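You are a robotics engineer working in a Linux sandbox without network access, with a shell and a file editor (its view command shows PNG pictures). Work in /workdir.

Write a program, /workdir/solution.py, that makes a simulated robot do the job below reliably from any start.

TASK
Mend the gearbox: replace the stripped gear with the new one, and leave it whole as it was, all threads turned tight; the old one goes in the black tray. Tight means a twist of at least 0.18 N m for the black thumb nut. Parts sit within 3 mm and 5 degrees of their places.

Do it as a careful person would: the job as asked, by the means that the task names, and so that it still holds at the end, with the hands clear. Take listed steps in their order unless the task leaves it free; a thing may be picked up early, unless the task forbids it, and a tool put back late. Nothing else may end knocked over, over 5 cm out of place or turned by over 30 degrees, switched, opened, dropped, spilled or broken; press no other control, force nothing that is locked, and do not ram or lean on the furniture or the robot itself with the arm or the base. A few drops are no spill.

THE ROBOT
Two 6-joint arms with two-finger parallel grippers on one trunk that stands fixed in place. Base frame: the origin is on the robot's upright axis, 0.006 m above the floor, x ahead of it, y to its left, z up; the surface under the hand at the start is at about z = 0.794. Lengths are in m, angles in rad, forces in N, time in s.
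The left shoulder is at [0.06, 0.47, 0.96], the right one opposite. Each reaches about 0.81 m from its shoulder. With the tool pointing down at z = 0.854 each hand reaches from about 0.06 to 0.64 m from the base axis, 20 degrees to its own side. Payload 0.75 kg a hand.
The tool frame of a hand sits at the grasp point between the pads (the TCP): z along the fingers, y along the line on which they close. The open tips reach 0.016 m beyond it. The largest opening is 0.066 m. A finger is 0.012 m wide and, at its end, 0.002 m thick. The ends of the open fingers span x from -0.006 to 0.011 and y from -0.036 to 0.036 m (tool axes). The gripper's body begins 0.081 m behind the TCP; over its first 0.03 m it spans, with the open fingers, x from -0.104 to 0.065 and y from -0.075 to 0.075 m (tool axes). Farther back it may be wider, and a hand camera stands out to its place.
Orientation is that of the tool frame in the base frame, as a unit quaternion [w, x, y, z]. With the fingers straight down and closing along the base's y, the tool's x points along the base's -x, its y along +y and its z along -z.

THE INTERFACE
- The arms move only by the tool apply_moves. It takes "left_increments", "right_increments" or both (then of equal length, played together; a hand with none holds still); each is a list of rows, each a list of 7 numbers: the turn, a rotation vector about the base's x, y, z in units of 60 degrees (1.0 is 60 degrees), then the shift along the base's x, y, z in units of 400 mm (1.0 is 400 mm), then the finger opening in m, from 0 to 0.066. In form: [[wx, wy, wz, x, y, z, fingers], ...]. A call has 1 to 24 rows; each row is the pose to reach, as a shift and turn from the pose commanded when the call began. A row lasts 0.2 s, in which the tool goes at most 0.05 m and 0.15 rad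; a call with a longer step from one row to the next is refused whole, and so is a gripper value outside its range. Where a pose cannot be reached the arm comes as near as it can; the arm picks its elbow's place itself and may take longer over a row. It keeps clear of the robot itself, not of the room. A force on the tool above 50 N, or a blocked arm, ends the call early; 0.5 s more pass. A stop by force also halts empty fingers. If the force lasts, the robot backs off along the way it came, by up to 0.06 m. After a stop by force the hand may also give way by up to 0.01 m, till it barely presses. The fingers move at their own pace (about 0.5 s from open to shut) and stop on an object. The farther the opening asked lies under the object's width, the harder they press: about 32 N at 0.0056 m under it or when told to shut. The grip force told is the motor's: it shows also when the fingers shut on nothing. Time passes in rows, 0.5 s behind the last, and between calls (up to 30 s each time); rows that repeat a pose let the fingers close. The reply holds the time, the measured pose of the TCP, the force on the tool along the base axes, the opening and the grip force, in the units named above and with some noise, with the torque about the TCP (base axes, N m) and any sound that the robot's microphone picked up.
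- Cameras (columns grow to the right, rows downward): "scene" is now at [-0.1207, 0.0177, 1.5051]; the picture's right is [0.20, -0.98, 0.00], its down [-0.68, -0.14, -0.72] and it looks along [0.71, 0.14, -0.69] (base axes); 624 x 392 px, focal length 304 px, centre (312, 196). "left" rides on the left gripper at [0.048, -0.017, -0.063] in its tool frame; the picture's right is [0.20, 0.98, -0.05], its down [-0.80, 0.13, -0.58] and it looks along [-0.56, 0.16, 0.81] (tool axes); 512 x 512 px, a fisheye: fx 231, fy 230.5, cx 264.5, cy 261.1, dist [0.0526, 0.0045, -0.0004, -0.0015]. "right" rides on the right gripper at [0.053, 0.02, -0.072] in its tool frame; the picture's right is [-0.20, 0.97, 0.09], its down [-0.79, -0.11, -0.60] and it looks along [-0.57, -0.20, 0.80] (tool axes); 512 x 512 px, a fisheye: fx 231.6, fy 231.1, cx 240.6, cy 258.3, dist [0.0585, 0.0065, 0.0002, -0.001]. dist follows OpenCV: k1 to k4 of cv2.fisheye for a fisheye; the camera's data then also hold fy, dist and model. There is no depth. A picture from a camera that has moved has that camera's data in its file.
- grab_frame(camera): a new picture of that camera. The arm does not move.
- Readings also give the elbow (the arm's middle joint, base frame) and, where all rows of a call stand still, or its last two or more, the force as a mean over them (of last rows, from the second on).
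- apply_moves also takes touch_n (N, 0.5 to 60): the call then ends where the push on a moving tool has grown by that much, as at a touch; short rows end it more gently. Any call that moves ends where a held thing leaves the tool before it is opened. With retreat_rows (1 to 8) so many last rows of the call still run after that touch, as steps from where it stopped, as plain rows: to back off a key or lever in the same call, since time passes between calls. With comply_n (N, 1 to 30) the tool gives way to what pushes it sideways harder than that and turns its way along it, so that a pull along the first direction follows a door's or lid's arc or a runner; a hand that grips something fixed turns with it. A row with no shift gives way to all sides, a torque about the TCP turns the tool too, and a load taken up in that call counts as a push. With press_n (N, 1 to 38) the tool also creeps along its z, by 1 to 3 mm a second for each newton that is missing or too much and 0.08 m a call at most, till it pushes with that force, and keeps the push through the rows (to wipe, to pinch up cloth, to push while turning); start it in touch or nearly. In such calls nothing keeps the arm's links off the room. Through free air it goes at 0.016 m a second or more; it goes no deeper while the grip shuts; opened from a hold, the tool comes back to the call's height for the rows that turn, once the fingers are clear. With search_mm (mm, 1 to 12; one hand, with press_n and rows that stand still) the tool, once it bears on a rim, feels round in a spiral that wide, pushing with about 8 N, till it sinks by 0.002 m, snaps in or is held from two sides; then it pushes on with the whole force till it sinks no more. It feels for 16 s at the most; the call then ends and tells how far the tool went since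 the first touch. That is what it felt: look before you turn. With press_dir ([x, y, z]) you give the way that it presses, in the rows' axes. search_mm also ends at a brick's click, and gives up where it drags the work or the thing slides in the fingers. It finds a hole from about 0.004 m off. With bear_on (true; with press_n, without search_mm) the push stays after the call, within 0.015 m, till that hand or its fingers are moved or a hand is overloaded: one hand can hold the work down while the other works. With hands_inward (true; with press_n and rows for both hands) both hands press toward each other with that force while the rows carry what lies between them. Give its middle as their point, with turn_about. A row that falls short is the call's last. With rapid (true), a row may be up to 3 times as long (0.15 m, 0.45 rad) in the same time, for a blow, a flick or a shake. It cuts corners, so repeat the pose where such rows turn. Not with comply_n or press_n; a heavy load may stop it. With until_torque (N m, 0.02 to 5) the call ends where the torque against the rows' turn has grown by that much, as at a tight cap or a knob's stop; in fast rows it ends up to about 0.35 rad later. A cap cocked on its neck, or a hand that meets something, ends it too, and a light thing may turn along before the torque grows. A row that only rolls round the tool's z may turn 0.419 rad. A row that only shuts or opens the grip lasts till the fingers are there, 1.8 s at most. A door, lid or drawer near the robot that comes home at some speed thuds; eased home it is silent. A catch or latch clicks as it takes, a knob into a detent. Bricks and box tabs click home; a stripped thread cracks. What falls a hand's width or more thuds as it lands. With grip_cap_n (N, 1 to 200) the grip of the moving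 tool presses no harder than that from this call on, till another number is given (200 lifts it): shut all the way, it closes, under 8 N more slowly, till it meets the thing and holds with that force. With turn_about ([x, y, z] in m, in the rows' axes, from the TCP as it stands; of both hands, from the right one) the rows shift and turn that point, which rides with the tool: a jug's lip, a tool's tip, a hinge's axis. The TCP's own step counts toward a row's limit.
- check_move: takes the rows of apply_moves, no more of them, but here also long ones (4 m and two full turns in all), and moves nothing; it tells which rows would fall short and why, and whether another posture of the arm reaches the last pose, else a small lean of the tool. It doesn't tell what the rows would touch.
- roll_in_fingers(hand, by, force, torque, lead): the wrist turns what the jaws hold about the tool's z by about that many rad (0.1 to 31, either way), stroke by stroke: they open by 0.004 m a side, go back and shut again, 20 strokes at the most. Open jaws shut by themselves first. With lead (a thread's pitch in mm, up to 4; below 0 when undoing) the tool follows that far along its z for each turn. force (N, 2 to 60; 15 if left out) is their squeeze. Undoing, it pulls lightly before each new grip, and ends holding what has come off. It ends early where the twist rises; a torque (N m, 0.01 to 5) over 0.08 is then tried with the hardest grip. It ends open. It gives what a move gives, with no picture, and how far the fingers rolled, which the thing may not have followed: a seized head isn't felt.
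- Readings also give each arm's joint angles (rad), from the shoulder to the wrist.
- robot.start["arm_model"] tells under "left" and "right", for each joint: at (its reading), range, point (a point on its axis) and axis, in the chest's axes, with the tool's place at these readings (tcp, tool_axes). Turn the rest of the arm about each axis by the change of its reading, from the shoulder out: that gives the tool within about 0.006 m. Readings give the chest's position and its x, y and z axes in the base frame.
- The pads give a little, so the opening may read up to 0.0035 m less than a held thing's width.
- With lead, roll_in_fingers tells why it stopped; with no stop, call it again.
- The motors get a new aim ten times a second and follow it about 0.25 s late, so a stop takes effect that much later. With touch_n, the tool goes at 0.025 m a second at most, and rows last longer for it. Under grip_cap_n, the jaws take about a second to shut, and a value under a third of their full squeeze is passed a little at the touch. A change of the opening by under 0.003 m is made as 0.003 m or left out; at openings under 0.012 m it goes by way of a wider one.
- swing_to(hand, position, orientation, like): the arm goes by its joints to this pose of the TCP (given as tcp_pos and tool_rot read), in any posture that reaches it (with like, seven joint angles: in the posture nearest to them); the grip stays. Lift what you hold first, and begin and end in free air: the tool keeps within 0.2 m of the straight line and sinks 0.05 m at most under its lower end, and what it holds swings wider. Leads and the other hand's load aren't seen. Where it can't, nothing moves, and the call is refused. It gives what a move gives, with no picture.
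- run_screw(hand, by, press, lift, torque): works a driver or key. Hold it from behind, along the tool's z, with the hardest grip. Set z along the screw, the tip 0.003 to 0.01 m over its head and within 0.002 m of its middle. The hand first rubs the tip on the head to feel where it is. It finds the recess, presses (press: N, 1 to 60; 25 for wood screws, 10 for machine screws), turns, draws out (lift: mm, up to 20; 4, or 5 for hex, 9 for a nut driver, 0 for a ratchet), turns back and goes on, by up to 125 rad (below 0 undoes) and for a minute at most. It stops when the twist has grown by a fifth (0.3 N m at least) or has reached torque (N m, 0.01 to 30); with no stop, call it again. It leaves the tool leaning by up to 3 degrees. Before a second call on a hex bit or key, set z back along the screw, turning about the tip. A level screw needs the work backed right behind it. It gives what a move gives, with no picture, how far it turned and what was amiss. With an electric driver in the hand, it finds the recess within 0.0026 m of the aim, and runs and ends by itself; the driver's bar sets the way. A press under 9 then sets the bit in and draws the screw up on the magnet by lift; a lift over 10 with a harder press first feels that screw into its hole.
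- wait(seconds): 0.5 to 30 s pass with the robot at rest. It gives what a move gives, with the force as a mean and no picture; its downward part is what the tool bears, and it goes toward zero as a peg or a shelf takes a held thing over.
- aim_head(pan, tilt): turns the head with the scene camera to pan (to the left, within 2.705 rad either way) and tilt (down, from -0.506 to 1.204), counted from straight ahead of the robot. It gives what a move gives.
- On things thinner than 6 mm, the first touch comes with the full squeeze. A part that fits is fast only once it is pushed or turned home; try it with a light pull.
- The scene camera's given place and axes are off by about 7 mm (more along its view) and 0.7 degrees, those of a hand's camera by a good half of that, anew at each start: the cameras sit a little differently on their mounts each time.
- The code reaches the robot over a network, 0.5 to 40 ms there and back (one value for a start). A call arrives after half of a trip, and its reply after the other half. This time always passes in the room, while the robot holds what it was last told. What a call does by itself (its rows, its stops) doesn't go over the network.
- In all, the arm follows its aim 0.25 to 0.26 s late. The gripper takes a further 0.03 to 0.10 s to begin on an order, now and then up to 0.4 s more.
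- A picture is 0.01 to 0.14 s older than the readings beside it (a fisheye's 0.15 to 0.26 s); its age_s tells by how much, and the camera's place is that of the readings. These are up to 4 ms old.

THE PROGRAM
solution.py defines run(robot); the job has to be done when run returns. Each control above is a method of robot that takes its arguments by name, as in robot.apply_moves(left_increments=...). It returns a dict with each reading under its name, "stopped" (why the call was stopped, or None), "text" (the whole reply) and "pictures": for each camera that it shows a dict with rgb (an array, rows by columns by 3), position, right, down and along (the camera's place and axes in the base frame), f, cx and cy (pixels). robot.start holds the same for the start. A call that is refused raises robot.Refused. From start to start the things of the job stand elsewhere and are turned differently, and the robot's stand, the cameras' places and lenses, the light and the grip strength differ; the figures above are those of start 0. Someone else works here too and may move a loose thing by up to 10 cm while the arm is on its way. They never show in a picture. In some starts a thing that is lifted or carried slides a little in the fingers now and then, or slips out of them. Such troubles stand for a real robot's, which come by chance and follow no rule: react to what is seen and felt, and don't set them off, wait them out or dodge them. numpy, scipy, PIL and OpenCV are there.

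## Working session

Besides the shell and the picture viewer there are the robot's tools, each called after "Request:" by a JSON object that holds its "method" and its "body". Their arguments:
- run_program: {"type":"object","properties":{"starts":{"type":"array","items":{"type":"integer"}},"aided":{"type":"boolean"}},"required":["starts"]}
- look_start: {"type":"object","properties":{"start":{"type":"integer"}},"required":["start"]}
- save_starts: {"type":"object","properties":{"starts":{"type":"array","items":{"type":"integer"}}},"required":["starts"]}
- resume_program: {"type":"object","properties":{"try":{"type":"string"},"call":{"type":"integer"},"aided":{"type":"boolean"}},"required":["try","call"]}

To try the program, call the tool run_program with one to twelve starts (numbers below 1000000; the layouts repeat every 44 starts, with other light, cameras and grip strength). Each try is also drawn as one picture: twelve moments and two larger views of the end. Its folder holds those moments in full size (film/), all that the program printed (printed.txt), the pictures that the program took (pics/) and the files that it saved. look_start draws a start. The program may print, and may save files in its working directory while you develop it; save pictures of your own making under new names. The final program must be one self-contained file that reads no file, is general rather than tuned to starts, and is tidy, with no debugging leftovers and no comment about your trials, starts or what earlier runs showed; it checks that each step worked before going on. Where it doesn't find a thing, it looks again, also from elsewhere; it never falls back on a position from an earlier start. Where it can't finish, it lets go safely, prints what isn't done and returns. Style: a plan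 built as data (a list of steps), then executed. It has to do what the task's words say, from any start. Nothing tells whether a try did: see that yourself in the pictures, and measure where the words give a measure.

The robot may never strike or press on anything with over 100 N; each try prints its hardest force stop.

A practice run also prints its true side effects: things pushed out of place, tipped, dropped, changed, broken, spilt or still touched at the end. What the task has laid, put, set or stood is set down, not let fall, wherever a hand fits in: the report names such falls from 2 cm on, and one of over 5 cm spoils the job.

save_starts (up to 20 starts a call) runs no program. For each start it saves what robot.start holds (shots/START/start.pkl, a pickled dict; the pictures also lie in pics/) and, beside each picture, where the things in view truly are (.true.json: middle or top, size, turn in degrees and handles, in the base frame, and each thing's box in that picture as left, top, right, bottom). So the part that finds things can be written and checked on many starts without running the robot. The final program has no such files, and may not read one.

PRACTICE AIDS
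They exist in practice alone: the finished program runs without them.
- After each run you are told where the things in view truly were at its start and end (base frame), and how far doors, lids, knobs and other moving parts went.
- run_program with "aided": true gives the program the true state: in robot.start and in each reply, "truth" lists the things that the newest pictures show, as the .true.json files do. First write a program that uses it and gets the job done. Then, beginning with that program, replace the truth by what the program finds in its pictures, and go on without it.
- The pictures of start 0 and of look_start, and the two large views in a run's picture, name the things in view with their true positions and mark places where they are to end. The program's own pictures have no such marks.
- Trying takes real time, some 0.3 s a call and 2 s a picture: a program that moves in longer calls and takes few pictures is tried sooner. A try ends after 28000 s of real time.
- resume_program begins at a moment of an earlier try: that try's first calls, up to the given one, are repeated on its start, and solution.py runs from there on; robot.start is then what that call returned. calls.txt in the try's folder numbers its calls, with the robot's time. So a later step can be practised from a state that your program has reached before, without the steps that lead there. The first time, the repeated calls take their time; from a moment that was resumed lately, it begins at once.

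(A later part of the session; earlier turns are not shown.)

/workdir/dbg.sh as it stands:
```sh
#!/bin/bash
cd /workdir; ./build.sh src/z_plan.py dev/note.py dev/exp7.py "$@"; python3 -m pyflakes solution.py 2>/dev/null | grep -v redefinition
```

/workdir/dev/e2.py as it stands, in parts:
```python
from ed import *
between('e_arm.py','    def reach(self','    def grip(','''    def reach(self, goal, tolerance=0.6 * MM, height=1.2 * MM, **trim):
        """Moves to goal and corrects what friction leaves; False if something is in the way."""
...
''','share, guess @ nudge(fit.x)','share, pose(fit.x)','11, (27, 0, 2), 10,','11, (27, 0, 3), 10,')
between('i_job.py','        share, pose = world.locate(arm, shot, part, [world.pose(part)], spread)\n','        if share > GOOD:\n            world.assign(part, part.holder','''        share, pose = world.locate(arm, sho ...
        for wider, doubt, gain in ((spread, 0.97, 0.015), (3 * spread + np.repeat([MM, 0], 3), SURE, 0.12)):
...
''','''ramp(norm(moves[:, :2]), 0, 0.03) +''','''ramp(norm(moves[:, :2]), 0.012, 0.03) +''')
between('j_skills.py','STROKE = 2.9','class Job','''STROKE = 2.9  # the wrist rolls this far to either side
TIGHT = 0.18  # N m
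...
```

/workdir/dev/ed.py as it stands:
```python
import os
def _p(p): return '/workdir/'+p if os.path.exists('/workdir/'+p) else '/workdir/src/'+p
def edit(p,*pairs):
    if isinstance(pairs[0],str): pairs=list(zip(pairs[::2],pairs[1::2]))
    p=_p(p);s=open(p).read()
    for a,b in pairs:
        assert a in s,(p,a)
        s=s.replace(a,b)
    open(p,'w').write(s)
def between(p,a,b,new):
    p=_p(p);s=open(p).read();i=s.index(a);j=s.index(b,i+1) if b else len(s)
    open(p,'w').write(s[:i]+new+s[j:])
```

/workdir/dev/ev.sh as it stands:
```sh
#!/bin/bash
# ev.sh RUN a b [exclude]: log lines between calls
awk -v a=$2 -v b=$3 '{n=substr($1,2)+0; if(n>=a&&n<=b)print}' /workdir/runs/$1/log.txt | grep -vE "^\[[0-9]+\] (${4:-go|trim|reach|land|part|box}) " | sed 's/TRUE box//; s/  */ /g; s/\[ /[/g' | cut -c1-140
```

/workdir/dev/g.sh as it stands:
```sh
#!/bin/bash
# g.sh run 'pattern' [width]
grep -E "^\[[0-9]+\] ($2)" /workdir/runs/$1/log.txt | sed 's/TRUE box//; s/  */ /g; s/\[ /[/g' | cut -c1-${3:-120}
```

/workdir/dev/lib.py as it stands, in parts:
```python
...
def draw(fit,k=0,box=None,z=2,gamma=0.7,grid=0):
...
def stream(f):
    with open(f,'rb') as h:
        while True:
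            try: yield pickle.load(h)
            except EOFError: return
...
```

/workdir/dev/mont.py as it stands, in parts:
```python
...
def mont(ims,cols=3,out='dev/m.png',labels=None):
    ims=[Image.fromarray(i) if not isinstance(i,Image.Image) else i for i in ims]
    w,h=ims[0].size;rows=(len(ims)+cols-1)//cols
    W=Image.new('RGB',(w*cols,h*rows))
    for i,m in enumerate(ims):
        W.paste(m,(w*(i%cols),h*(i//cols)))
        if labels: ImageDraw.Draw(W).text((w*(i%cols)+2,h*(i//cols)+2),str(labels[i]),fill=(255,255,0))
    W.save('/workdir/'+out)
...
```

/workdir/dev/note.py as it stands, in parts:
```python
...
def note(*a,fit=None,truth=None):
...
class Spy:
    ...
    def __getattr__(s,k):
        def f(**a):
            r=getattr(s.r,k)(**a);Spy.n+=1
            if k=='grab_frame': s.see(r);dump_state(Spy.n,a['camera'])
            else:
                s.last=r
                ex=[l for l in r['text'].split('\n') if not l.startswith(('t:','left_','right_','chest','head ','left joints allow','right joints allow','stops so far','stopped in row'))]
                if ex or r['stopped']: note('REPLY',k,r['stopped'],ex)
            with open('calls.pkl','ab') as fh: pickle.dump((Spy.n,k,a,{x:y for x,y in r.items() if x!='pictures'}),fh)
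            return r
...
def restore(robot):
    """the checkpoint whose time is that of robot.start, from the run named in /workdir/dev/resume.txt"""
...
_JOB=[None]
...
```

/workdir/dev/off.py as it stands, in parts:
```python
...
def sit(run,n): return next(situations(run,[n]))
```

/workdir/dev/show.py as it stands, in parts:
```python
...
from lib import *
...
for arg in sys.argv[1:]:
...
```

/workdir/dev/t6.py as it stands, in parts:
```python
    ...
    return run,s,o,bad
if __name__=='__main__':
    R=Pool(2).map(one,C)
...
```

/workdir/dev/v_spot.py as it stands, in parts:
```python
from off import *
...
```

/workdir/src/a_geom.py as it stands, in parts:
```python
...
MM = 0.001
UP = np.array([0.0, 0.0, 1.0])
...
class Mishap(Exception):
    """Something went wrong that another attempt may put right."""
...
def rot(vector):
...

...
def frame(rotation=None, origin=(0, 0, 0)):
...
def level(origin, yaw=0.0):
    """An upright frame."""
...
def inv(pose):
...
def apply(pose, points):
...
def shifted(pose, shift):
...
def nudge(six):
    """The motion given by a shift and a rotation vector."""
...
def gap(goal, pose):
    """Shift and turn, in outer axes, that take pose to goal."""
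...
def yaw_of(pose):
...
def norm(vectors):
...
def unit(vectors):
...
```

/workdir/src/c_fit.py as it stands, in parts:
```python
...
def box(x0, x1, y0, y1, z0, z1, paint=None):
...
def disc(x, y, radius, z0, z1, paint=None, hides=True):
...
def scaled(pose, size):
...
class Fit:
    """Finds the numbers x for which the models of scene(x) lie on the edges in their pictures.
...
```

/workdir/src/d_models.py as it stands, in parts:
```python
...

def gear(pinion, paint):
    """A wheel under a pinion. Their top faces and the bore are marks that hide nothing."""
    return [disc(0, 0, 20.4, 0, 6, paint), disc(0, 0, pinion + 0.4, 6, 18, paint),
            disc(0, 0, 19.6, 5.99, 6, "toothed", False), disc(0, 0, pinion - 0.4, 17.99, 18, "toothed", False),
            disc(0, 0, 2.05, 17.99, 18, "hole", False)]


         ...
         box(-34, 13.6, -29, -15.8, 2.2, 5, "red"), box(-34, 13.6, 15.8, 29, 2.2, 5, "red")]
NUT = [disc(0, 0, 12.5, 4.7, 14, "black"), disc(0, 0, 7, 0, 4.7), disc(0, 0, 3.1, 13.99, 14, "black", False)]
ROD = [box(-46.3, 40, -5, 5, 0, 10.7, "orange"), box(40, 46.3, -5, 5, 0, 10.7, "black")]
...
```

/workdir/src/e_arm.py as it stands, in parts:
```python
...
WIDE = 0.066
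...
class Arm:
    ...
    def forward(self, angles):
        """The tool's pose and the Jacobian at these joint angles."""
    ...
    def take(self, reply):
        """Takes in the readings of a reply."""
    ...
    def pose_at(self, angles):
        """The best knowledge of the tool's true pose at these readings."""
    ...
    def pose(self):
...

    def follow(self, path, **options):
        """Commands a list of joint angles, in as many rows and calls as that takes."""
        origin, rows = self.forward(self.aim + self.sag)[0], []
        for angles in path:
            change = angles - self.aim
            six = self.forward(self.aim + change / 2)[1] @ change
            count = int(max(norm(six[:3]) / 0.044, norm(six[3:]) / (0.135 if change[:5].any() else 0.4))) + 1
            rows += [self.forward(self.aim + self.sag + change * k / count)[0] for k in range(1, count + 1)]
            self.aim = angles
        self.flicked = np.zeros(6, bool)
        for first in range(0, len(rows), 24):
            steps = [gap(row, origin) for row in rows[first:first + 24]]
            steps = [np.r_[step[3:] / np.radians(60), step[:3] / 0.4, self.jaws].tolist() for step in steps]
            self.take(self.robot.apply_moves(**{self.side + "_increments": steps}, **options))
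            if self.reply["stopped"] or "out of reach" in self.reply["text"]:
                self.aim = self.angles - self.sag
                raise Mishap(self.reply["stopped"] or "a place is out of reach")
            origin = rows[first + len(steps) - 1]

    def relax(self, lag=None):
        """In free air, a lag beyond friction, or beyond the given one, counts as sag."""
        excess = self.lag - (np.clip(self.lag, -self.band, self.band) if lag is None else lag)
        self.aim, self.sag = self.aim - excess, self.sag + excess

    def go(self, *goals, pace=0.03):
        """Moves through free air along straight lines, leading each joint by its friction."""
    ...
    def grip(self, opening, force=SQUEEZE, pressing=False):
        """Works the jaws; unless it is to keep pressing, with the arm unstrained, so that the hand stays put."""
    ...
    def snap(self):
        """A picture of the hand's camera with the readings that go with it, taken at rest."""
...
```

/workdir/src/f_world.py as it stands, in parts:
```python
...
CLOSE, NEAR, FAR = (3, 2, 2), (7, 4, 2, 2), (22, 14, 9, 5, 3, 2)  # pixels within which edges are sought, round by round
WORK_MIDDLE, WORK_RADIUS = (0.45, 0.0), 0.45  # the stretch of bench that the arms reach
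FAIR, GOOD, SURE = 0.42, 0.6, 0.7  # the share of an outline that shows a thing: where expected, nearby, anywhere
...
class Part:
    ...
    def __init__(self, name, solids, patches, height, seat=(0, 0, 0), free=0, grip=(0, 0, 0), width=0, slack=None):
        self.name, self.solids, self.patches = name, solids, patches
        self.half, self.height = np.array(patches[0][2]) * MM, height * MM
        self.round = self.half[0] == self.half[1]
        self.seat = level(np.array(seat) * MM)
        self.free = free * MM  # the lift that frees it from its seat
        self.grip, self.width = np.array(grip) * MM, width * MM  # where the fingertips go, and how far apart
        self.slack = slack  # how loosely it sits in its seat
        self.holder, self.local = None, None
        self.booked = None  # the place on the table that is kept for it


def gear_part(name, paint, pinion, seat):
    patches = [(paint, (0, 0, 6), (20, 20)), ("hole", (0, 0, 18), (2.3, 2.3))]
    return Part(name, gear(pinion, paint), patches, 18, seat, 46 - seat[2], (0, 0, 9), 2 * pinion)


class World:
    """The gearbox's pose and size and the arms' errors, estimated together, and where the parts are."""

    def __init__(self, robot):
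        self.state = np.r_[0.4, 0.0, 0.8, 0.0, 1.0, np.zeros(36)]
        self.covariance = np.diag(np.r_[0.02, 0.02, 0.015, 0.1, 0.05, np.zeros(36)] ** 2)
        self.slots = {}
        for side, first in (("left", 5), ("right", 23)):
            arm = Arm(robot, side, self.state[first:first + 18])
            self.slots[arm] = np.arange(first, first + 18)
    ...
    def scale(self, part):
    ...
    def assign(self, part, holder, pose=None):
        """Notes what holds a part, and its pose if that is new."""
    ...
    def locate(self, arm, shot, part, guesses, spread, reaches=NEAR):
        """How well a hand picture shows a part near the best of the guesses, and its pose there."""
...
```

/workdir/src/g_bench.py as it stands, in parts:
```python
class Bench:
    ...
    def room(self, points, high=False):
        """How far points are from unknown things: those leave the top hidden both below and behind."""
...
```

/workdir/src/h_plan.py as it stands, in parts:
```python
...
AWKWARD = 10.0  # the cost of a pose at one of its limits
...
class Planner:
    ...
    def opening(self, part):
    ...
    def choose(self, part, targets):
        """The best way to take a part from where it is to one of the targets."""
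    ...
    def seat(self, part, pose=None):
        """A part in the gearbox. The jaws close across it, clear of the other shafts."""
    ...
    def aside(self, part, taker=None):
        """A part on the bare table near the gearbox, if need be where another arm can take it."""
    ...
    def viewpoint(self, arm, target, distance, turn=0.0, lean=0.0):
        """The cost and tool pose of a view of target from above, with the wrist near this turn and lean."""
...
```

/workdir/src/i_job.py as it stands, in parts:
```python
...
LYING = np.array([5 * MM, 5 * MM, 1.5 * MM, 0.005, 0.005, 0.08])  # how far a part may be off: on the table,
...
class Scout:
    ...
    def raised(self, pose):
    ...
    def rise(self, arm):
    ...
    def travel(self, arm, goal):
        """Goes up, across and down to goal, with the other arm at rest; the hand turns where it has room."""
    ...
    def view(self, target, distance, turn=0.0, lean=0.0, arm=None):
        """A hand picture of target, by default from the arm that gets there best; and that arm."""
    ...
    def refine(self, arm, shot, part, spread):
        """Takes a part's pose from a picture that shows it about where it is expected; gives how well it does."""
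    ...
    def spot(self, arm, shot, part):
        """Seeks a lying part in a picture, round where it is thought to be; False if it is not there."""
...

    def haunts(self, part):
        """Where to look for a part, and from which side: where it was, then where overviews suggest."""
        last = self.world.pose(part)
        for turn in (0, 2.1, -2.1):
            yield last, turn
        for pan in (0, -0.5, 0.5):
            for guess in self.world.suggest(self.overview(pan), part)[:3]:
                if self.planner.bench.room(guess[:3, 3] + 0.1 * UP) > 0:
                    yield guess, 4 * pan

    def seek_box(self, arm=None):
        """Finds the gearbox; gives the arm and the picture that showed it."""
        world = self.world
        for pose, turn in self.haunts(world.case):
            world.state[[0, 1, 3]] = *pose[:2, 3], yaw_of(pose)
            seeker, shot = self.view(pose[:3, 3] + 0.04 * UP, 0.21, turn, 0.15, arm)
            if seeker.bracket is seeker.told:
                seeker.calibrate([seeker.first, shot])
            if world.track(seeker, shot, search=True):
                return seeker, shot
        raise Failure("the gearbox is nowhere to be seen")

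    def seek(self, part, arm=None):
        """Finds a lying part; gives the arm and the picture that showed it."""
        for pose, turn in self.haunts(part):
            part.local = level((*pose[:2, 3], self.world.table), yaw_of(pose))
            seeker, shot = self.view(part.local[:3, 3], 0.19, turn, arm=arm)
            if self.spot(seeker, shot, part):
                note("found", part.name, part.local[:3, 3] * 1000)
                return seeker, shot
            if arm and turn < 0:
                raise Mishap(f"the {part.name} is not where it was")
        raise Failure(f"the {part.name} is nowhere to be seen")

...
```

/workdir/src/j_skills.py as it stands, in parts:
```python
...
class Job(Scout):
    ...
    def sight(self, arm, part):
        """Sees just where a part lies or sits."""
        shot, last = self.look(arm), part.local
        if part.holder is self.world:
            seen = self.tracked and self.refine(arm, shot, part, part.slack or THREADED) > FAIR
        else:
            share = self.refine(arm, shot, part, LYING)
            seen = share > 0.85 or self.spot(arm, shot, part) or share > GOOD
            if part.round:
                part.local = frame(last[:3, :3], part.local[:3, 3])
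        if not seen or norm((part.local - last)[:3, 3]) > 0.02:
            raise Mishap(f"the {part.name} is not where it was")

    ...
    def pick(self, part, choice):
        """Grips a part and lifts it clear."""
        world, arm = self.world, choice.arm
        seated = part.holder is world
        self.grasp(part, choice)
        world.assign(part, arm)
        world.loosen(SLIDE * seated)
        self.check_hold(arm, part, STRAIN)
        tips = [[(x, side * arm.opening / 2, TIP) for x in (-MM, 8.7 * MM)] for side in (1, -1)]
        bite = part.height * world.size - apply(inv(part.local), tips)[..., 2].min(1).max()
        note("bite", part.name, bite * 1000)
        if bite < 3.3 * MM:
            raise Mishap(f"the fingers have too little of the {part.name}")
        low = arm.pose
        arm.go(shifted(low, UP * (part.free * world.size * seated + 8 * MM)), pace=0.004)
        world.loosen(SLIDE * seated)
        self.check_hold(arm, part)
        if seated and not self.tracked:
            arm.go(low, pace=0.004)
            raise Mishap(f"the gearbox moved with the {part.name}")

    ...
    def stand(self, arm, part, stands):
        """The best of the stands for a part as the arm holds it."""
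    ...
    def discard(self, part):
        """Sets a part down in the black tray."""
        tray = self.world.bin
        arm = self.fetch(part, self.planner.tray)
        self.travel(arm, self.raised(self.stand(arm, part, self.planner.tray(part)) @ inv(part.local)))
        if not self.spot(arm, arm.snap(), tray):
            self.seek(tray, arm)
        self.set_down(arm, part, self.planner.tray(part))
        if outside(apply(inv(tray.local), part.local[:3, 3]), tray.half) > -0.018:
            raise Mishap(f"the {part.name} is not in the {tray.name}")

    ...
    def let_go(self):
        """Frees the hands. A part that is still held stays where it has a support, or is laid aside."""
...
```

View /workdir/dev/m.png

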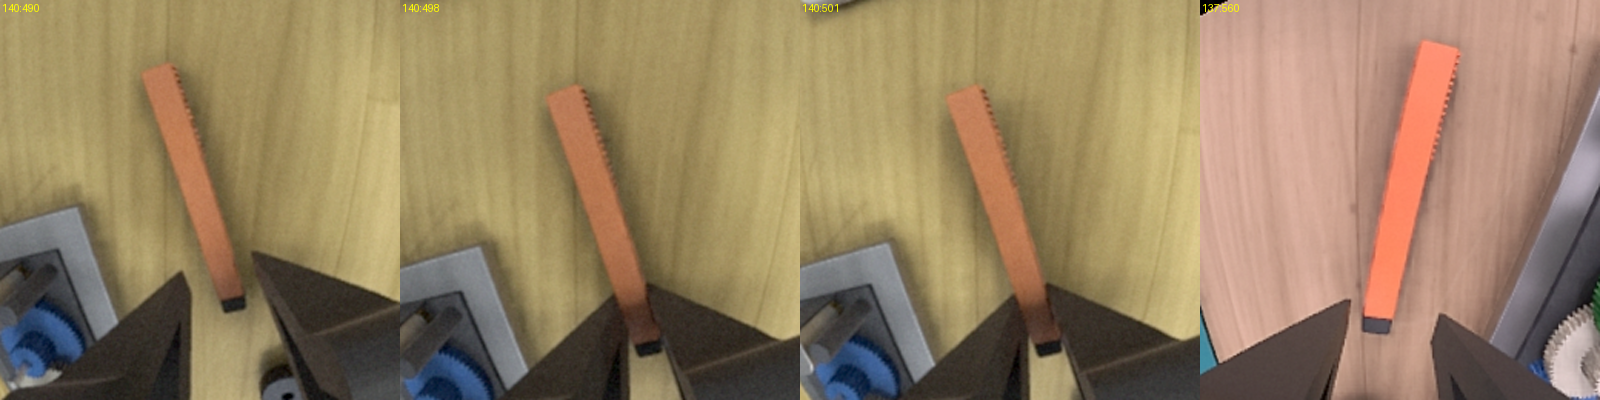

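```bash
cd /workdir/dev && export OMP_NUM_THREADS=1 && python3 - <<'EOF'
from ed import *
between('e_arm.py','    def follow(self','    def relax','''    def follow(self, path, retreat=True, **options):
        """Commands a list of joint angles, in as many rows and calls as that takes. Blocked, it backs off."""
        rows = [self.aim]
        for angles in path:
            change = angles - rows[-1]
            six = self.forward(rows[-1] + change / 2)[1] @ change
            count = int(max(norm(six[:3]) / 0.044, norm(six[3:]) / (0.135 if change[:5].any() else 0.4))) + 1
            rows += list(np.linspace(rows[-1], angles, count + 1)[1:])
        self.aim, self.flicked = rows[-1], np.zeros(6, bool)
        poses = [self.forward(row + self.sag)[0] for row in rows]
        for first in range(0, len(rows) - 1, 24):
            steps = [gap(pose, poses[first]) for pose in poses[first + 1:first + 25]]
            steps = [np.r_[step[3:] / np.radians(60), step[:3] / 0.4, self.jaws].tolist() for step in steps]
            self.take(self.robot.apply_moves(**{self.side + "_increments": steps}, **options))
            why = self.reply["stopped"] or "out of reach" in self.reply["text"] and "a place is out of reach"
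            if why:
                self.aim = self.angles - self.sag
                if retreat and "left the tool" not in why:
                    self.follow(rows[norm(rows - self.angles).argmin()::-1][:4], retreat=False)
                raise Mishap(why)

''')
edit('i_job.py','''    def haunts(self, part):''','''    def haunts(self, part, arm=None):''',
'''        last = self.world.pose(part)
        for turn''','''        last, arms = self.world.pose(part), [arm] if arm else self.world.arms
        for turn''',
'''                if self.planner.bench.room(guess[:3, 3] + 0.1 * UP) > 0:''',
'''                if min(self.planner.viewpoint(arm, guess[:3, 3], 0.19)[0] for arm in arms) < AWKWARD:''',
'self.haunts(world.case)','self.haunts(world.case, arm)','self.haunts(part)','self.haunts(part, arm)',
'''    def haunts(''','''    def glimpse(self, arm, shot, part):
        """Finds a lying part in a picture, where it is expected or else nearby; False if it is not there."""
        last = part.local
        share = self.refine(arm, shot, part, LYING)
        seen = share > 0.85 or self.spot(arm, shot, part) or share > GOOD
        if part.round:
            part.local = frame(last[:3, :3], part.local[:3, 3])
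        elif part in self.world.trays:
            part.local = level((*part.local[:2, 3], self.world.table), yaw_of(part.local))
        return seen

    def haunts(''')
edit('j_skills.py','''            share = self.refine(arm, shot, part, LYING)
            seen = share > 0.85 or self.spot(arm, shot, part) or share > GOOD
            if part.round:
                part.local = frame(last[:3, :3], part.local[:3, 3])
''','''            seen = self.glimpse(arm, shot, part)
''','if not self.spot(arm, arm.snap(), tray):','if not self.glimpse(arm, arm.snap(), tray):')
edit('dev/note.py','''            r=getattr(s.r,k)(**a);Spy.n+=1
''','''            if k=='apply_moves' and Spy.hook: Spy.hook(a)
            r=getattr(s.r,k)(**a);Spy.n+=1
''','    n=0\n','    n=0;hook=None\n',"'stops so far',","'stops so far','hardest press',")
EOF
cat > exp8.py <<'EOF'


def true_of(part):
    pos=part.local[:3,3]
    key={'cover':'cover','rod':'pusher rod','green gear':'green','new gear':'new','stripped gear':'stripped'}.get(part.name,'nut')
    c=[t for n,t in _T.items() if key in n]
    return min(c,key=lambda t:norm(t['centre']-pos))
def run(robot):
    robot=Spy(robot);job,i=restore(robot);_JOB[0]=job;w=job.world;pl=job.planner
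    note('NAMES',[t['name'] for t in robot.grab_frame(camera='scene')['truth']])
    for part,where in [(w.nuts[0],'ttt'),(w.nuts[1],'ttt'),(w.rod,'ttb'),(w.new,'ttt'),(w.green,'ttb'),(w.cover,'b')]:
        for j,mode in enumerate(where):
            try:
                home=part.local[:3,3].copy()
                choice=pl.choose(part,pl.seat(part));arm=choice.arm;job.pick(part,choice);job.rise(arm)
                if mode=='b':
                    job.travel(arm,job.raised(shifted(job.stand(arm,part,pl.seat(part)),(-.012,.02,0))@inv(part.local)));way=np.zeros(3)
                else:
                    tgt=job.stand(arm,part,pl.aside(part))[:3,3];way=unit((w.box[:3,3]-tgt)*[1,1,0])*.05*(j!=0)
                    job.travel(arm,job.raised(shifted(arm.pose,(tgt-w.pose(part)[:3,3])*[1,1,0]-way)))
                def hook(a):
                    for row in a[arm.side+'_increments'][2:]:row[6]=pl.opening(part)
                Spy.hook=hook;w.assign(part,None);part.local=shifted(part.local,way)
                try:arm.go(*[shifted(arm.pose,way*k/2) for k in(1,2,3,4)])
                except Mishap:pass
                Spy.hook=None;arm.grip(WIDE);part.local[2,3]=w.table
                for turn in(0,2.1):job.view(part.local[:3,3],.19,turn,arm=arm)
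                t=true_of(part);note('DROP',part.name,mode,j,t['name'],t['centre'],t['foot_top_z'],t['tilt'],'moved',(t['centre']-part.local[:3,3])*1000)
                part.local=level((*t['centre'][:2],w.table),yaw_of(part.local))
                for turn in(2.1,0):s=job.view(np.array(t['centre']),.12,turn,arm=arm)
                if t['tilt']>10 or mode=='b' or not job.spot(*s,part):break
            except Mishap as e:
                note('MISHAP',e);Spy.hook=None;job.let_go();break
EOF
cd .. && ./dbg.sh dev/exp8.py; grep CHECKPOINT runs/023_start140/log.txt runs/023_start135/log.txt | grep -E 'POINT (7|12) '; echo "023_start140 7" > dev/resume.txt
```

```text
runs/023_start140/log.txt:[372] CHECKPOINT 7 call 372 t 480.7 cpu 20
runs/023_start140/log.txt:[594] CHECKPOINT 12 call 594 t 737.1 cpu 28
runs/023_start135/log.txt:[434] CHECKPOINT 7 call 434 t 574.4 cpu 23
runs/023_start135/log.txt:[695] CHECKPOINT 12 call 695 t 861.6 cpu 33
```

Request:
{"method": "resume_program", "body": {"try": "023_start140", "call": 372, "aided": true}}

```text
start 140: the program ran to its end; ended at 1043 s after 479 calls; force stops 0; side effects: pusher nut0 was dropped, not set down; picture: runs/024_start140/film.png
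truly, at the start (base frame, m): gearbox middle [0.332, -0.083, 0.832], turned -81.0 degrees; blue gear middle [0.333, -0.046, 0.825], turned -81.0 degrees; new gear middle [0.382, 0.144, 0.816], turned 167.0 degrees; green gear middle [0.34, -0.099, 0.839], turned -81.0 degrees; orange pusher rod middle [0.331, -0.136, 0.842], turned -81.0 degrees; red gearbox cover middle [0.332, -0.083, 0.851], turned -81.0 degrees; black thumb nut middle [0.306, -0.025, 0.86], turned -95.0 degrees; black thumb nut middle [0.359, -0.136, 0.859], turned -81.0 degrees; stripped gear middle [0.337, -0.072, 0.832], turned -81.0 degrees; black tray top [0.458, -0.198, 0.809], turned 173.0 degrees; white spares tray middle [0.371, 0.145, 0.809], turned -86.0 degrees; black tray middle [0.458, -0.198, 0.817], turned 173.0 degrees; gearbox leaflet middle [0.401, 0.441, 0.936], turned -96.0 degrees
truly, at the end (base frame, m): gearbox middle [0.328, -0.086, 0.832], turned -79.0 degrees; blue gear middle [0.326, -0.049, 0.825], turned -78.0 degrees; new gear middle [0.448, -0.028, 0.815], turned 165.0 degrees; green gear middle [0.282, -0.127, 0.816], turned 150.0 degrees; orange pusher rod middle [0.297, -0.108, 0.827], turned -21.0 degrees; red gearbox cover middle [0.347, -0.294, 0.806], turned 136.0 degrees; black thumb nut middle [0.426, -0.088, 0.81], turned -17.0 degrees; black thumb nut middle [0.439, -0.118, 0.815], turned 14.0 degrees; stripped gear middle [0.458, -0.196, 0.818], turned -111.0 degrees; black tray top [0.458, -0.198, 0.809], turned 173.0 degrees; black tray middle [0.458, -0.198, 0.817], turned 173.0 degrees; dart magazine middle [0.643, -0.23, 0.818], turned -98.0 degrees; left flywheel middle [0.612, -0.483, 0.852], turned to 0.0 degrees (shut 0.0, open 360.0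); rev button middle [0.56, -0.537, 0.834], slid to -0.0 (shut 0.0, open 0.002); gearbox leaflet middle [0.401, 0.441, 0.936], turned -96.0 degrees; right flywheel middle [0.61, -0.523, 0.852], turned to 0.0 degrees (shut 0.0, open 360.0)
truly, parts that move: upper feed lip turns from 0 (shut) to 10 (open) degrees: -0 at the start, -0 to -0 on the way, -0 at the end; rev button slides from 0 (shut) to 2 (open) mm: -0 at the start, -0 to -0 on the way, -0 at the end; left flywheel turns from 0 (shut) to 360 (open) degrees: 0 at the start, 0 to 0 on the way, 0 at the end; right flywheel turns from 0 (shut) to 360 (open) degrees: 0 at the start, 0 to 0 on the way, 0 at the end; charge current dial turns from 0 (shut) to 250 (open) degrees: 136.4 at the start, 136.4 to 136.4 on the way, 136.4 at the end; charger start button slides from 0 (shut) to 2 (open) mm: -0 at the start, -0 to -0 on the way, -0 at the end; magazine follower slides from 0 (shut) to 68 (open) mm: -0 at the start, -0 to -0 on the way, -0 at the end
```

```bash
cd /workdir/dev && export OMP_NUM_THREADS=1 && ./g.sh 024_start140 'DROP|MISHAP|bite' 150 | sed 's/black thumb nut\|orange pusher rod//'; cat ../runs/024_start140/printed.txt | tail -3
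```

```text
[391] bite first nut 8.58
[405] DROP first nut t 0  [0.282, -0.346, 0.81] [0.804, 0.817] 0 moved [-152.2 -252.5 8.9]
[433] bite second nut 9.87
[448] DROP second nut t 0  [0.439, -0.118, 0.815] [0.799, 0.832] 90 moved [7.9 -21.6 13.7]
[472] bite rod 8.41
[486] DROP rod t 0  [0.398, -0.018, 0.809] [0.804, 0.814] 0 moved [-11.6 0.5 7.8]
[508] bite rod 8.82
[523] DROP rod t 1  [0.411, -0.032, 0.809] [0.804, 0.814] 0 moved [1.9 0.2 7.7]
[551] bite rod 8.65
[565] DROP rod b 2  [0.322, -0.1, 0.836] [0.817, 0.856] 19 moved [6. 18. 34.6]
[595] bite new gear 10.11
[610] DROP new gear t 0 new gear [0.427, -0.018, 0.812] [0.804, 0.821] 0 moved [3.2 -4.1 10.6]
[635] bite new gear 9.24
[649] DROP new gear t 1 new gear [0.425, -0.046, 0.812] [0.804, 0.821] 0 moved [2.8 -1.8 10.4]
[676] bite new gear 9.65
[690] DROP new gear t 2 new gear [0.448, -0.028, 0.815] [0.792, 0.837] 135 moved [25.4 29.5 13.4]
[716] bite green gear 10.05
[730] DROP green gear t 0 green gear [0.325, -0.405, 0.812] [0.804, 0.821] 0 moved [2.4 1.6 10.4]
[757] bite green gear 9.72
[771] DROP green gear t 1 green gear [0.446, -0.399, 0.812] [0.804, 0.821] 0 moved [122.3 6.6 10.4]
[803] bite green gear 10.14
[817] DROP green gear b 2 green gear [0.282, -0.127, 0.816] [0.794, 0.838] 129 moved [-41.8 -45.3 14.4]
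[845] bite cover 2.23
[845] MISHAP the fingers have too little of the cover
```

```bash
cd /workdir/dev && export OMP_NUM_THREADS=1 && python3 show.py 024_start140 402 448 454 565 571 690 696 823 raw z=400 && ./ev.sh 024_start140 828 846 'go|part|box' | cut -c1-110 | tail -12
```

```text
[834] trim [-0.9 -1.2 -0. ] [0.4 -17.6 -4.7 0.9 -0.8 1.4]
[836] look False [0.328, -0.086, 0.832] -79.0 0 err [0.6 -0.8] -2.4 -1.2 0.949
[836] trim [1.1 -0. 0.1] [0.6 -15.9 -2.9 3. -2.9 -1.6]
[837] trim [-0. 0. -0.1] [-0.8 0.2 -1.1 4.7 -0.6 -1.6]
[838] land -2.68 [-0.4 19.2 -1.1 1.7 -7.4 -1.6] 0.0813
[839] land -3.33 [-0.6 16.7 -0.3 1.7 -7.1 -1.6] -0.36
[840] land -4.03 [-1.2 15.2 -0.5 1.5 -3.2 -3.6] -0.33
[841] land -0.78 [-0.8 24.8 -0.5 1.6 -3.1 -3.6] 2.15
[842] land -0.0999 [-0.7 30.5 -0.3 1.7 -2.8 -3.6] 3.05
[845] hold 0.0538 [1.8 0.1 18.2] [0.4 -18.5 3139.4] False [0.328, -0.086, 0.832] -79.0 0 err [0.6 -0.8] -2.4 -
[845] bite cover 2.23
[845] MISHAP the fingers have too little of the cover
```

View /workdir/dev/m.png

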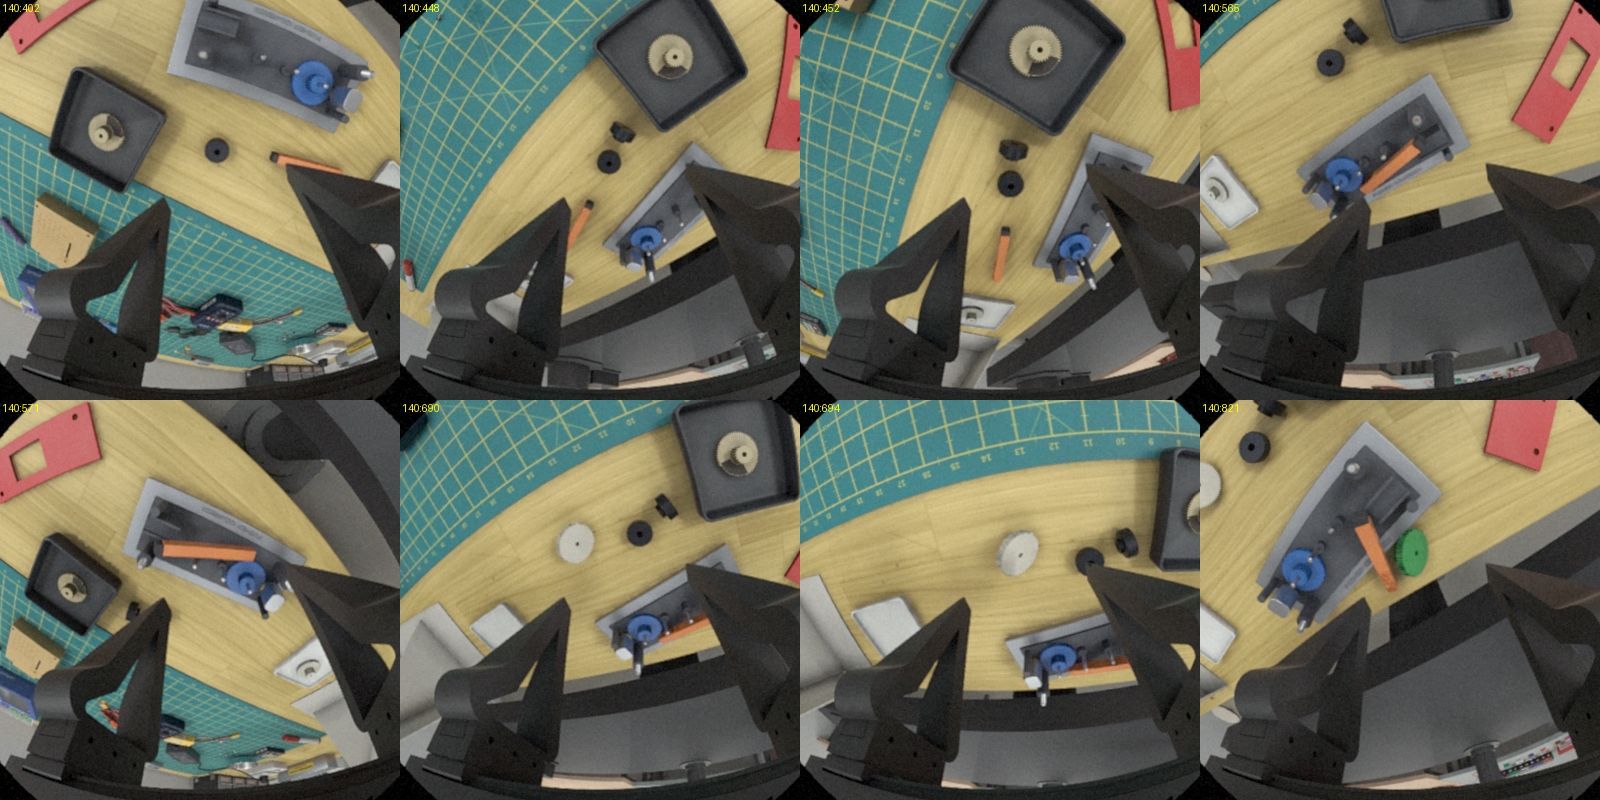

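```bash
cd /workdir/dev && export OMP_NUM_THREADS=1 && sed -i 's/if bite < 3.3 \* MM/if bite < 1.5 * MM/' ../src/j_skills.py && python3 - <<'EOF'
from lib import *
for run in('024_start140','022_start6'):
    o=[]
    for n,k,a,r in stream(f'/workdir/runs/{run}/calls.pkl'):
        if k=='grab_frame':
            x=[(t['name'][:9],t['centre'],t['tilt']) for t in r['truth'] if t.get('tilt',0)>10 and('nut' in t['name'])]
            if x and (not o or o[-1]!=x):o.append(x);print(run,n,x)
r=[r for n,k,a,r in stream('/workdir/runs/024_start140/calls.pkl') if n==571][0];print([t for t in r['truth'] if 'rod' in t['name']])
EOF
cat e_nut.py | head -30; python3 e_nut.py 2>&1 | tail -8
```

```text
024_start140 445 [('black thu', [0.439, -0.118, 0.815], 90)]
022_start6 360 [('black thu', [0.315, 0.48, 0.815], 180)]
[{'name': 'orange pusher rod', 'centre': [0.322, -0.1, 0.836], 'size': [0.088, 0.009, 0.01], 'yaw': -64.0, 'tilt': 19, 'foot_top_z': [0.817, 0.856]}]
from off import *
for run in sys.argv[1:]:
    A=[];B=[];C=[]
    TT={n:[t for t in r.get('truth') or [] if 'centre' in t] for n,k,a,r in stream(f'/workdir/runs/{run}/calls.pkl') if k=='grab_frame'}
    for n,job,arm,shot,T,st in situations(run,want=lambda j,a,s:'watch' in s):
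        w=job.world;nut=[p for p in w.nuts if p.holder is arm][0]
        loc=nut.local.copy()
        job.refine(arm,shot,nut,HELD);w.track(arm,shot,STRAIN)
        a=job.raised_by(nut)*1000
        seat=w.seat(nut)
        t=min([t for t in TT[n] if 'nut' in t['name']],key=lambda t:norm(t['centre']-w.pose(nut)[:3,3]))
        true=(t['foot_top_z'][0]-T['red gearbox cover']['foot_top_z'][1])*1000
        eye=(arm.pose@arm.mount)[:3,3];p=apply(w.pose(nut),(0,0,.012));ray=p-eye
        s=((seat[:3,3]-p)[:2]@ray[:2])/(ray[:2]@ray[:2]);b=a+s*ray[2]*1000
        share,pose=w.locate(arm,shot,nut,[shifted(seat,UP*a/1000)],THREADED)
        c=(pose-seat)[2,3]*1000
        A.append(a-true);B.append(b-true);C.append(c-true)
    print(run,len(A),*[f'{np.mean(x):.2f}±{np.std(x):.2f} [{np.min(x):.1f},{np.max(x):.1f}]' for x in (A,B,C)])
```

```bash
cd /workdir/dev && export OMP_NUM_THREADS=1 && grep -n "bite < " ../src/j_skills.py; cp -r ../src ../src_bak7; (python3 e_nut.py 022_start0 022_start7 > b1.txt 2>&1 &) ; python3 e_nut.py 022_start35 022_start22; sleep 5; cat b1.txt; grep -n "locate(" ../src/*.py *.py | cut -c1-70
```

```text
82:        if bite < 1.5 * MM:
022_start35 45 -0.61±0.64 [-1.8,1.2] -0.53±0.75 [-1.7,1.3] -0.72±0.67 [-1.8,1.0]
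022_start22 15 -0.05±0.32 [-0.7,0.5] -0.42±1.49 [-4.9,1.0] -0.40±0.82 [-3.0,0.4]
022_start0 39 -0.84±1.05 [-2.8,1.5] -0.51±0.94 [-2.4,1.8] -0.89±0.82 [-2.7,0.6]
022_start7 31 -0.17±0.57 [-1.7,0.7] 0.08±0.62 [-1.1,1.6] -0.15±0.51 [-1.4,0.6]
../src/f_world.py:225:    def locate(self, arm, shot, part, guesses, s
../src/i_job.py:83:                other = world.locate(arm, shot, par
../src/i_job.py:96:        share, pose = world.locate(arm, shot, part,
../src/j_skills.py:471:            share, pose = world.locate(arm, sho
e2.py:36:between('i_job.py','        share, pose = world.locate(arm, s
e2.py:39:                other = world.locate(arm, shot, part, [world.
e_nut.py:15:        share,pose=w.locate(arm,shot,nut,[shifted(seat,UP*
e_rad.py:9:            FITS.clear();share,pose=w.locate(arm,shot,part,
e_spot.py:20:                share,pose=w.locate(arm,shot,part,turned(
v_spot.py:10:        share,pose=w.locate(arm,shot,part,[g],LYING*[1,1,
```

```bash
cd /workdir/dev && export OMP_NUM_THREADS=1 && python3 - <<'EOF'
from ed import *
edit('d_models.py','''    """A wheel under a pinion. Their top faces and the bore are marks that hide nothing."""
    return [disc(0, 0, 20.4, 0, 6, paint), disc(0, 0, pinion + 0.4, 6, 18, paint),
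            disc(0, 0, 19.6, 5.99, 6, "toothed", False), disc(0, 0, pinion - 0.4, 17.99, 18, "toothed", False),
            disc(0, 0, 2.05, 17.99, 18, "hole", False)]
''','''    """A wheel under a pinion."""
    return [disc(0, 0, 20.4, 0, 6, paint), disc(0, 0, pinion + 0.4, 6, 18, paint), mark(19.6, 6, "toothed"),
            mark(pinion - 0.4, 18, "toothed"), mark(2.05, 18, "hole"), mark(2.05, 0, "hole")]
''','''def gear(pinion''','''def mark(radius, z, paint):
    """A round face or bore, which hides nothing."""
    return disc(0, 0, radius, z - 0.01, z, paint, False)


def gear(pinion''','disc(0, 0, 7, 0, 4.7), disc(0, 0, 3.1, 13.99, 14, "black", False)]','disc(0, 0, 7, 0, 4.7, "black"), mark(3.1, 14, "black"), mark(3.1, 0, "black")]')
between('f_world.py','    def locate(self','','''    def locate(self, arm, shots, part, guesses, spread, reaches=NEAR, enough=0.88):
        """How well hand pictures show a part near the best of the guesses, and its pose there."""
        sights = [(shot.view, inv(arm.pose_at(shot.angles) @ arm.mount), self.screens(arm, shot, part)) for shot in shots]
        spread, best, found = np.r_[spread, np.full(3 * len(shots) - 3, 0.5 * MM)], 0.0, None
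        for guess in guesses:
            pivot = guess @ level(part.grip) if part.holder else level(apply(guess, part.waist))

            def pose(x, guess=guess, pivot=pivot):
                return pivot @ nudge(x) @ inv(pivot) @ guess

            def scene(x):
                strays = np.r_[0, 0, 0, x[6:]].reshape(-1, 3)
                return [(view, [(part.solids, scaled(eye @ shifted(pose(x), stray), self.scale(part))), *screens], 1)
                        for (view, eye, screens), stray in zip(sights, strays)]

            fit = Fit(scene, spread, reaches)
            note("part", part.name, fit.count, round(fit.share, 2), fit.x * 1000, fit=fit)
            share = fit.share + 0.1 * (part in (self.green, self.old, self.new))  # teeth blur their edges
            if share > best:
                best, found = share, pose(fit.x)
            if best > enough:
                break
        return best, found

    def rummage(self, arm, shot, part, centre):
        """How well a hand picture shows a part lying anyhow round centre, on the table or the gearbox, and its pose."""
        eye, finds = (arm.pose_at(shot.angles) @ arm.mount)[:3, 3], [(0.0, None)]
        for height in (0.002, 0.025, 0.05):
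            guesses = self.guesses(arm, shot, part, np.r_[centre[:2], self.table + height], 0.16)
            for guess in [g for g in guesses if height < 0.01 or self.over_box(g[:3, 3])][:4]:
                ray, poses = apply(guess, part.waist) - eye, part.attitudes(guess)
                drops = [part.lowest(pose, self.size) - guess[2, 3] for pose in poses]
                poses = [shifted(pose, -ray * drop / ray[2]) for pose, drop in zip(poses, drops)]
                finds.append(self.locate(arm, [shot], part, poses, TUMBLED, (8, 5, 2), enough=1))
        return max(finds, key=lambda find: find[0])

    def over_box(self, position):
        return self.room(np.r_[position[:2], self.table], self.parts + self.trays) < 0.01


''')
edit('f_world.py','''WORK_MIDDLE, WORK''','''TUMBLED = np.array([4 * MM, 4 * MM, 5 * MM, 0.15, 0.15, 0.15])  # how far a guess at a fallen part may be off
WORK_MIDDLE, WORK''',
'''        self.booked = None  # the place on the table that is kept for it
''','''        self.booked = None  # the place on the table that is kept for it
        self.waist = solids[0].middle * UP
        self.corners = np.vstack([solid.ends[:, 0] for solid in solids] + [solid.ends[:, 1] for solid in solids])

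    def lowest(self, pose, size):
        return apply(pose, self.corners * size)[:, 2].min()

    def attitudes(self, pose):
        """Ways in which the part may lie, with its waist where that of pose is."""
        if self.round:
            turns = [rot(UP * yaw) @ rot((0, tilt, 0)) for tilt in np.linspace(0, np.pi, 5)
                     for yaw in np.arange(10 if np.sin(tilt) > 0.1 else 1) * np.pi / 5]
        else:
            turns = [rot(UP * (yaw_of(pose) + flip)) @ rot((roll, pitch, 0))
                     for roll in (0, -0.4, 0.4) for pitch in (0, -0.3, 0.3) for flip in (0, np.pi)]
        return [frame(turn, apply(pose, self.waist) - turn @ self.waist) for turn in turns]
''')
edit('i_job.py','world.locate(arm, shot,','world.locate(arm, [shot],');edit('j_skills.py','world.locate(arm, shot,','world.locate(arm, [shot],')
EOF
sed -i 's/locate(arm,shot,/locate(arm,[shot],/' e_nut.py e_rad.py e_spot.py v_spot.py
(python3 e_nut.py 022_start0 022_start7 > b1.txt 2>&1 &) ; python3 e_nut.py 022_start35 022_start22; sleep 5; cat b1.txt
cp ../runs/023_start140/ck7.pkl ../runs/024_start140/
cat > e_rum.py <<'EOF'
from off import *
import time
from multiprocessing import Pool
CASES=[('024_start140',n,i) for ns,i in [((402,405),0),((445,448,452,456),1),((486,523),3),((562,565,568,571),3),((610,649,687,690,694,698),6),((771,814,817,821,825),4),((817,821),3)] for n in ns]+[('022_start6',360,1),('023_start136',590,2),('023_start136',596,2)]
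def near(run,n):return min((m for m,k,a,r in stream(f'/workdir/runs/{run}/calls.pkl') if k=='grab_frame'),key=lambda m:abs(m-n))
def true(run,n,p,pos):
    key={'cover':'cover','rod':'pusher rod','green gear':'green','new gear':'new','stripped gear':'stripped'}.get(p.name,'nut')
    c=[t for m,k,a,r in stream(f'/workdir/runs/{run}/calls.pkl') if m==n for t in r.get('truth') or [] if key in t['name'] and 'centre' in t]
    return min(c,key=lambda t:norm(t['centre']-pos)) if c else None
def report(run,n,p,share,pose):
    if pose is None:return f'{n} {p.name[:5]} none'
    c=apply(pose,UP*p.height/2);t=true(run,n,p,c)
    return f"{n} {p.name[:5]} s{share:.2f} tilt {np.degrees(np.arccos(pose[2,2])):.0f}"+(f"/{t['tilt']} e{((c-t['centre'])*1e3).round()}" if t else f' {c.round(3)}')
def one(c):
    run,n,i=c;n,job,arm,shot,T,st=sit(run,near(run,n));w=job.world;p=w.parts[i];w.assign(p,None);t0=time.process_time()
    lib.note=lambda *a,**k:0
    share,pose=w.rummage(arm,shot,p,apply(arm.pose,(0,0,.1)));o=report(run,n,p,share,pose)+f' {time.process_time()-t0:.0f}s';im=[np.zeros((200,200,3),'u1')]
    lib.note=lambda *a,fit=None,**k:im.append(draw(fit,0,100 if p.round else 200,2 if p.round else 1))
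    if pose is not None:w.locate(arm,[shot],p,[pose],TUMBLED,(2,))
    return o,im[-1]
if __name__=='__main__':
    R=Pool(2).map(one,CASES,1);print(' | '.join(r[0] for r in R));mont([r[1] for r in R],7,labels=[r[0][:30] for r in R])
EOF
python3 e_rum.py
```

```text
022_start35 45 -0.61±0.64 [-1.8,1.2] -0.53±0.75 [-1.7,1.3] -0.72±0.67 [-1.8,1.0]
022_start22 15 -0.05±0.32 [-0.7,0.5] -0.42±1.49 [-4.9,1.0] -0.40±0.82 [-3.0,0.4]
022_start0 39 -0.84±1.05 [-2.8,1.5] -0.51±0.94 [-2.4,1.8] -0.89±0.82 [-2.7,0.6]
022_start7 31 -0.17±0.57 [-1.7,0.7] 0.08±0.62 [-1.1,1.6] -0.15±0.51 [-1.4,0.6]
402 first s1.00 tilt 3/0 e[ 1. -2. -4.] 5s | 405 first s1.00 tilt 1/0 e[-0. -1. -5.] 6s | 445 secon s1.00 tilt 3/0 e[ 1. -3. -4.] 4s | 448 secon s1.00 tilt 3/0 e[ 0. -1. -5.] 5s | 452 secon s1.00 tilt 3/0 e[ 0. -2. -3.] 5s | 457 secon s1.00 tilt 1/0 e[ 1. -2. -4.] 4s | 486 rod s0.89 tilt 47/0 e[ 3. -7. -1.] 3s | 523 rod s0.91 tilt 5/0 e[ 3. -3.  0.] 5s | 562 rod s0.88 tilt 45/19 e[-2. -8. 13.] 5s | 565 rod s0.86 tilt 31/19 e[ 3.  3. 12.] 5s | 568 rod s0.86 tilt 34/19 e[1. 6. 9.] 5s | 571 rod s0.90 tilt 15/19 e[  1.   7. -10.] 5s | 610 new g s1.10 tilt 1/0 e[ 2. -1. -3.] 7s | 649 new g s1.07 tilt 1/0 e[ 1. -1. -5.] 5s | 687 new g s1.09 tilt 127/135 e[ 6. -1. -6.] 8s | 690 new g s1.09 tilt 131/135 e[  1.   1. -10.] 7s | 694 new g s1.03 tilt 135/135 e[ 2. -2. -4.] 5s | 700 new g s0.85 tilt 134/135 e[  6.  -5. -12.] 9s | 771 green s0.88 tilt 1/0 e[-5. -3. -1.] 3s | 814 green s1.04 tilt 129/129 e[ 1.  0. -4.] 8s | 817 green s0.69 tilt 141/129 e[86. 26. 71.] 9s | 821 green s1.02 tilt 129/129 e[ 1.  1. -3.] 9s | 826 green s1.00 tilt 123/129 e[ 1. -0.  1.] 8s | 817 rod s0.94 tilt 39/89 e[-7.  2. -1.] 5s | 821 rod s0.83 tilt 36/89 e[-7.  2.  1.] 5s | 360 secon s0.70 tilt 81/0 e[ 40. -84.  69.] 8s | 593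 cover s0.99 tilt 1 [0.31 0.07 0.84] 3s | 596 cover s0.99 tilt 1 [0.31 0.07 0.84] 4s
```

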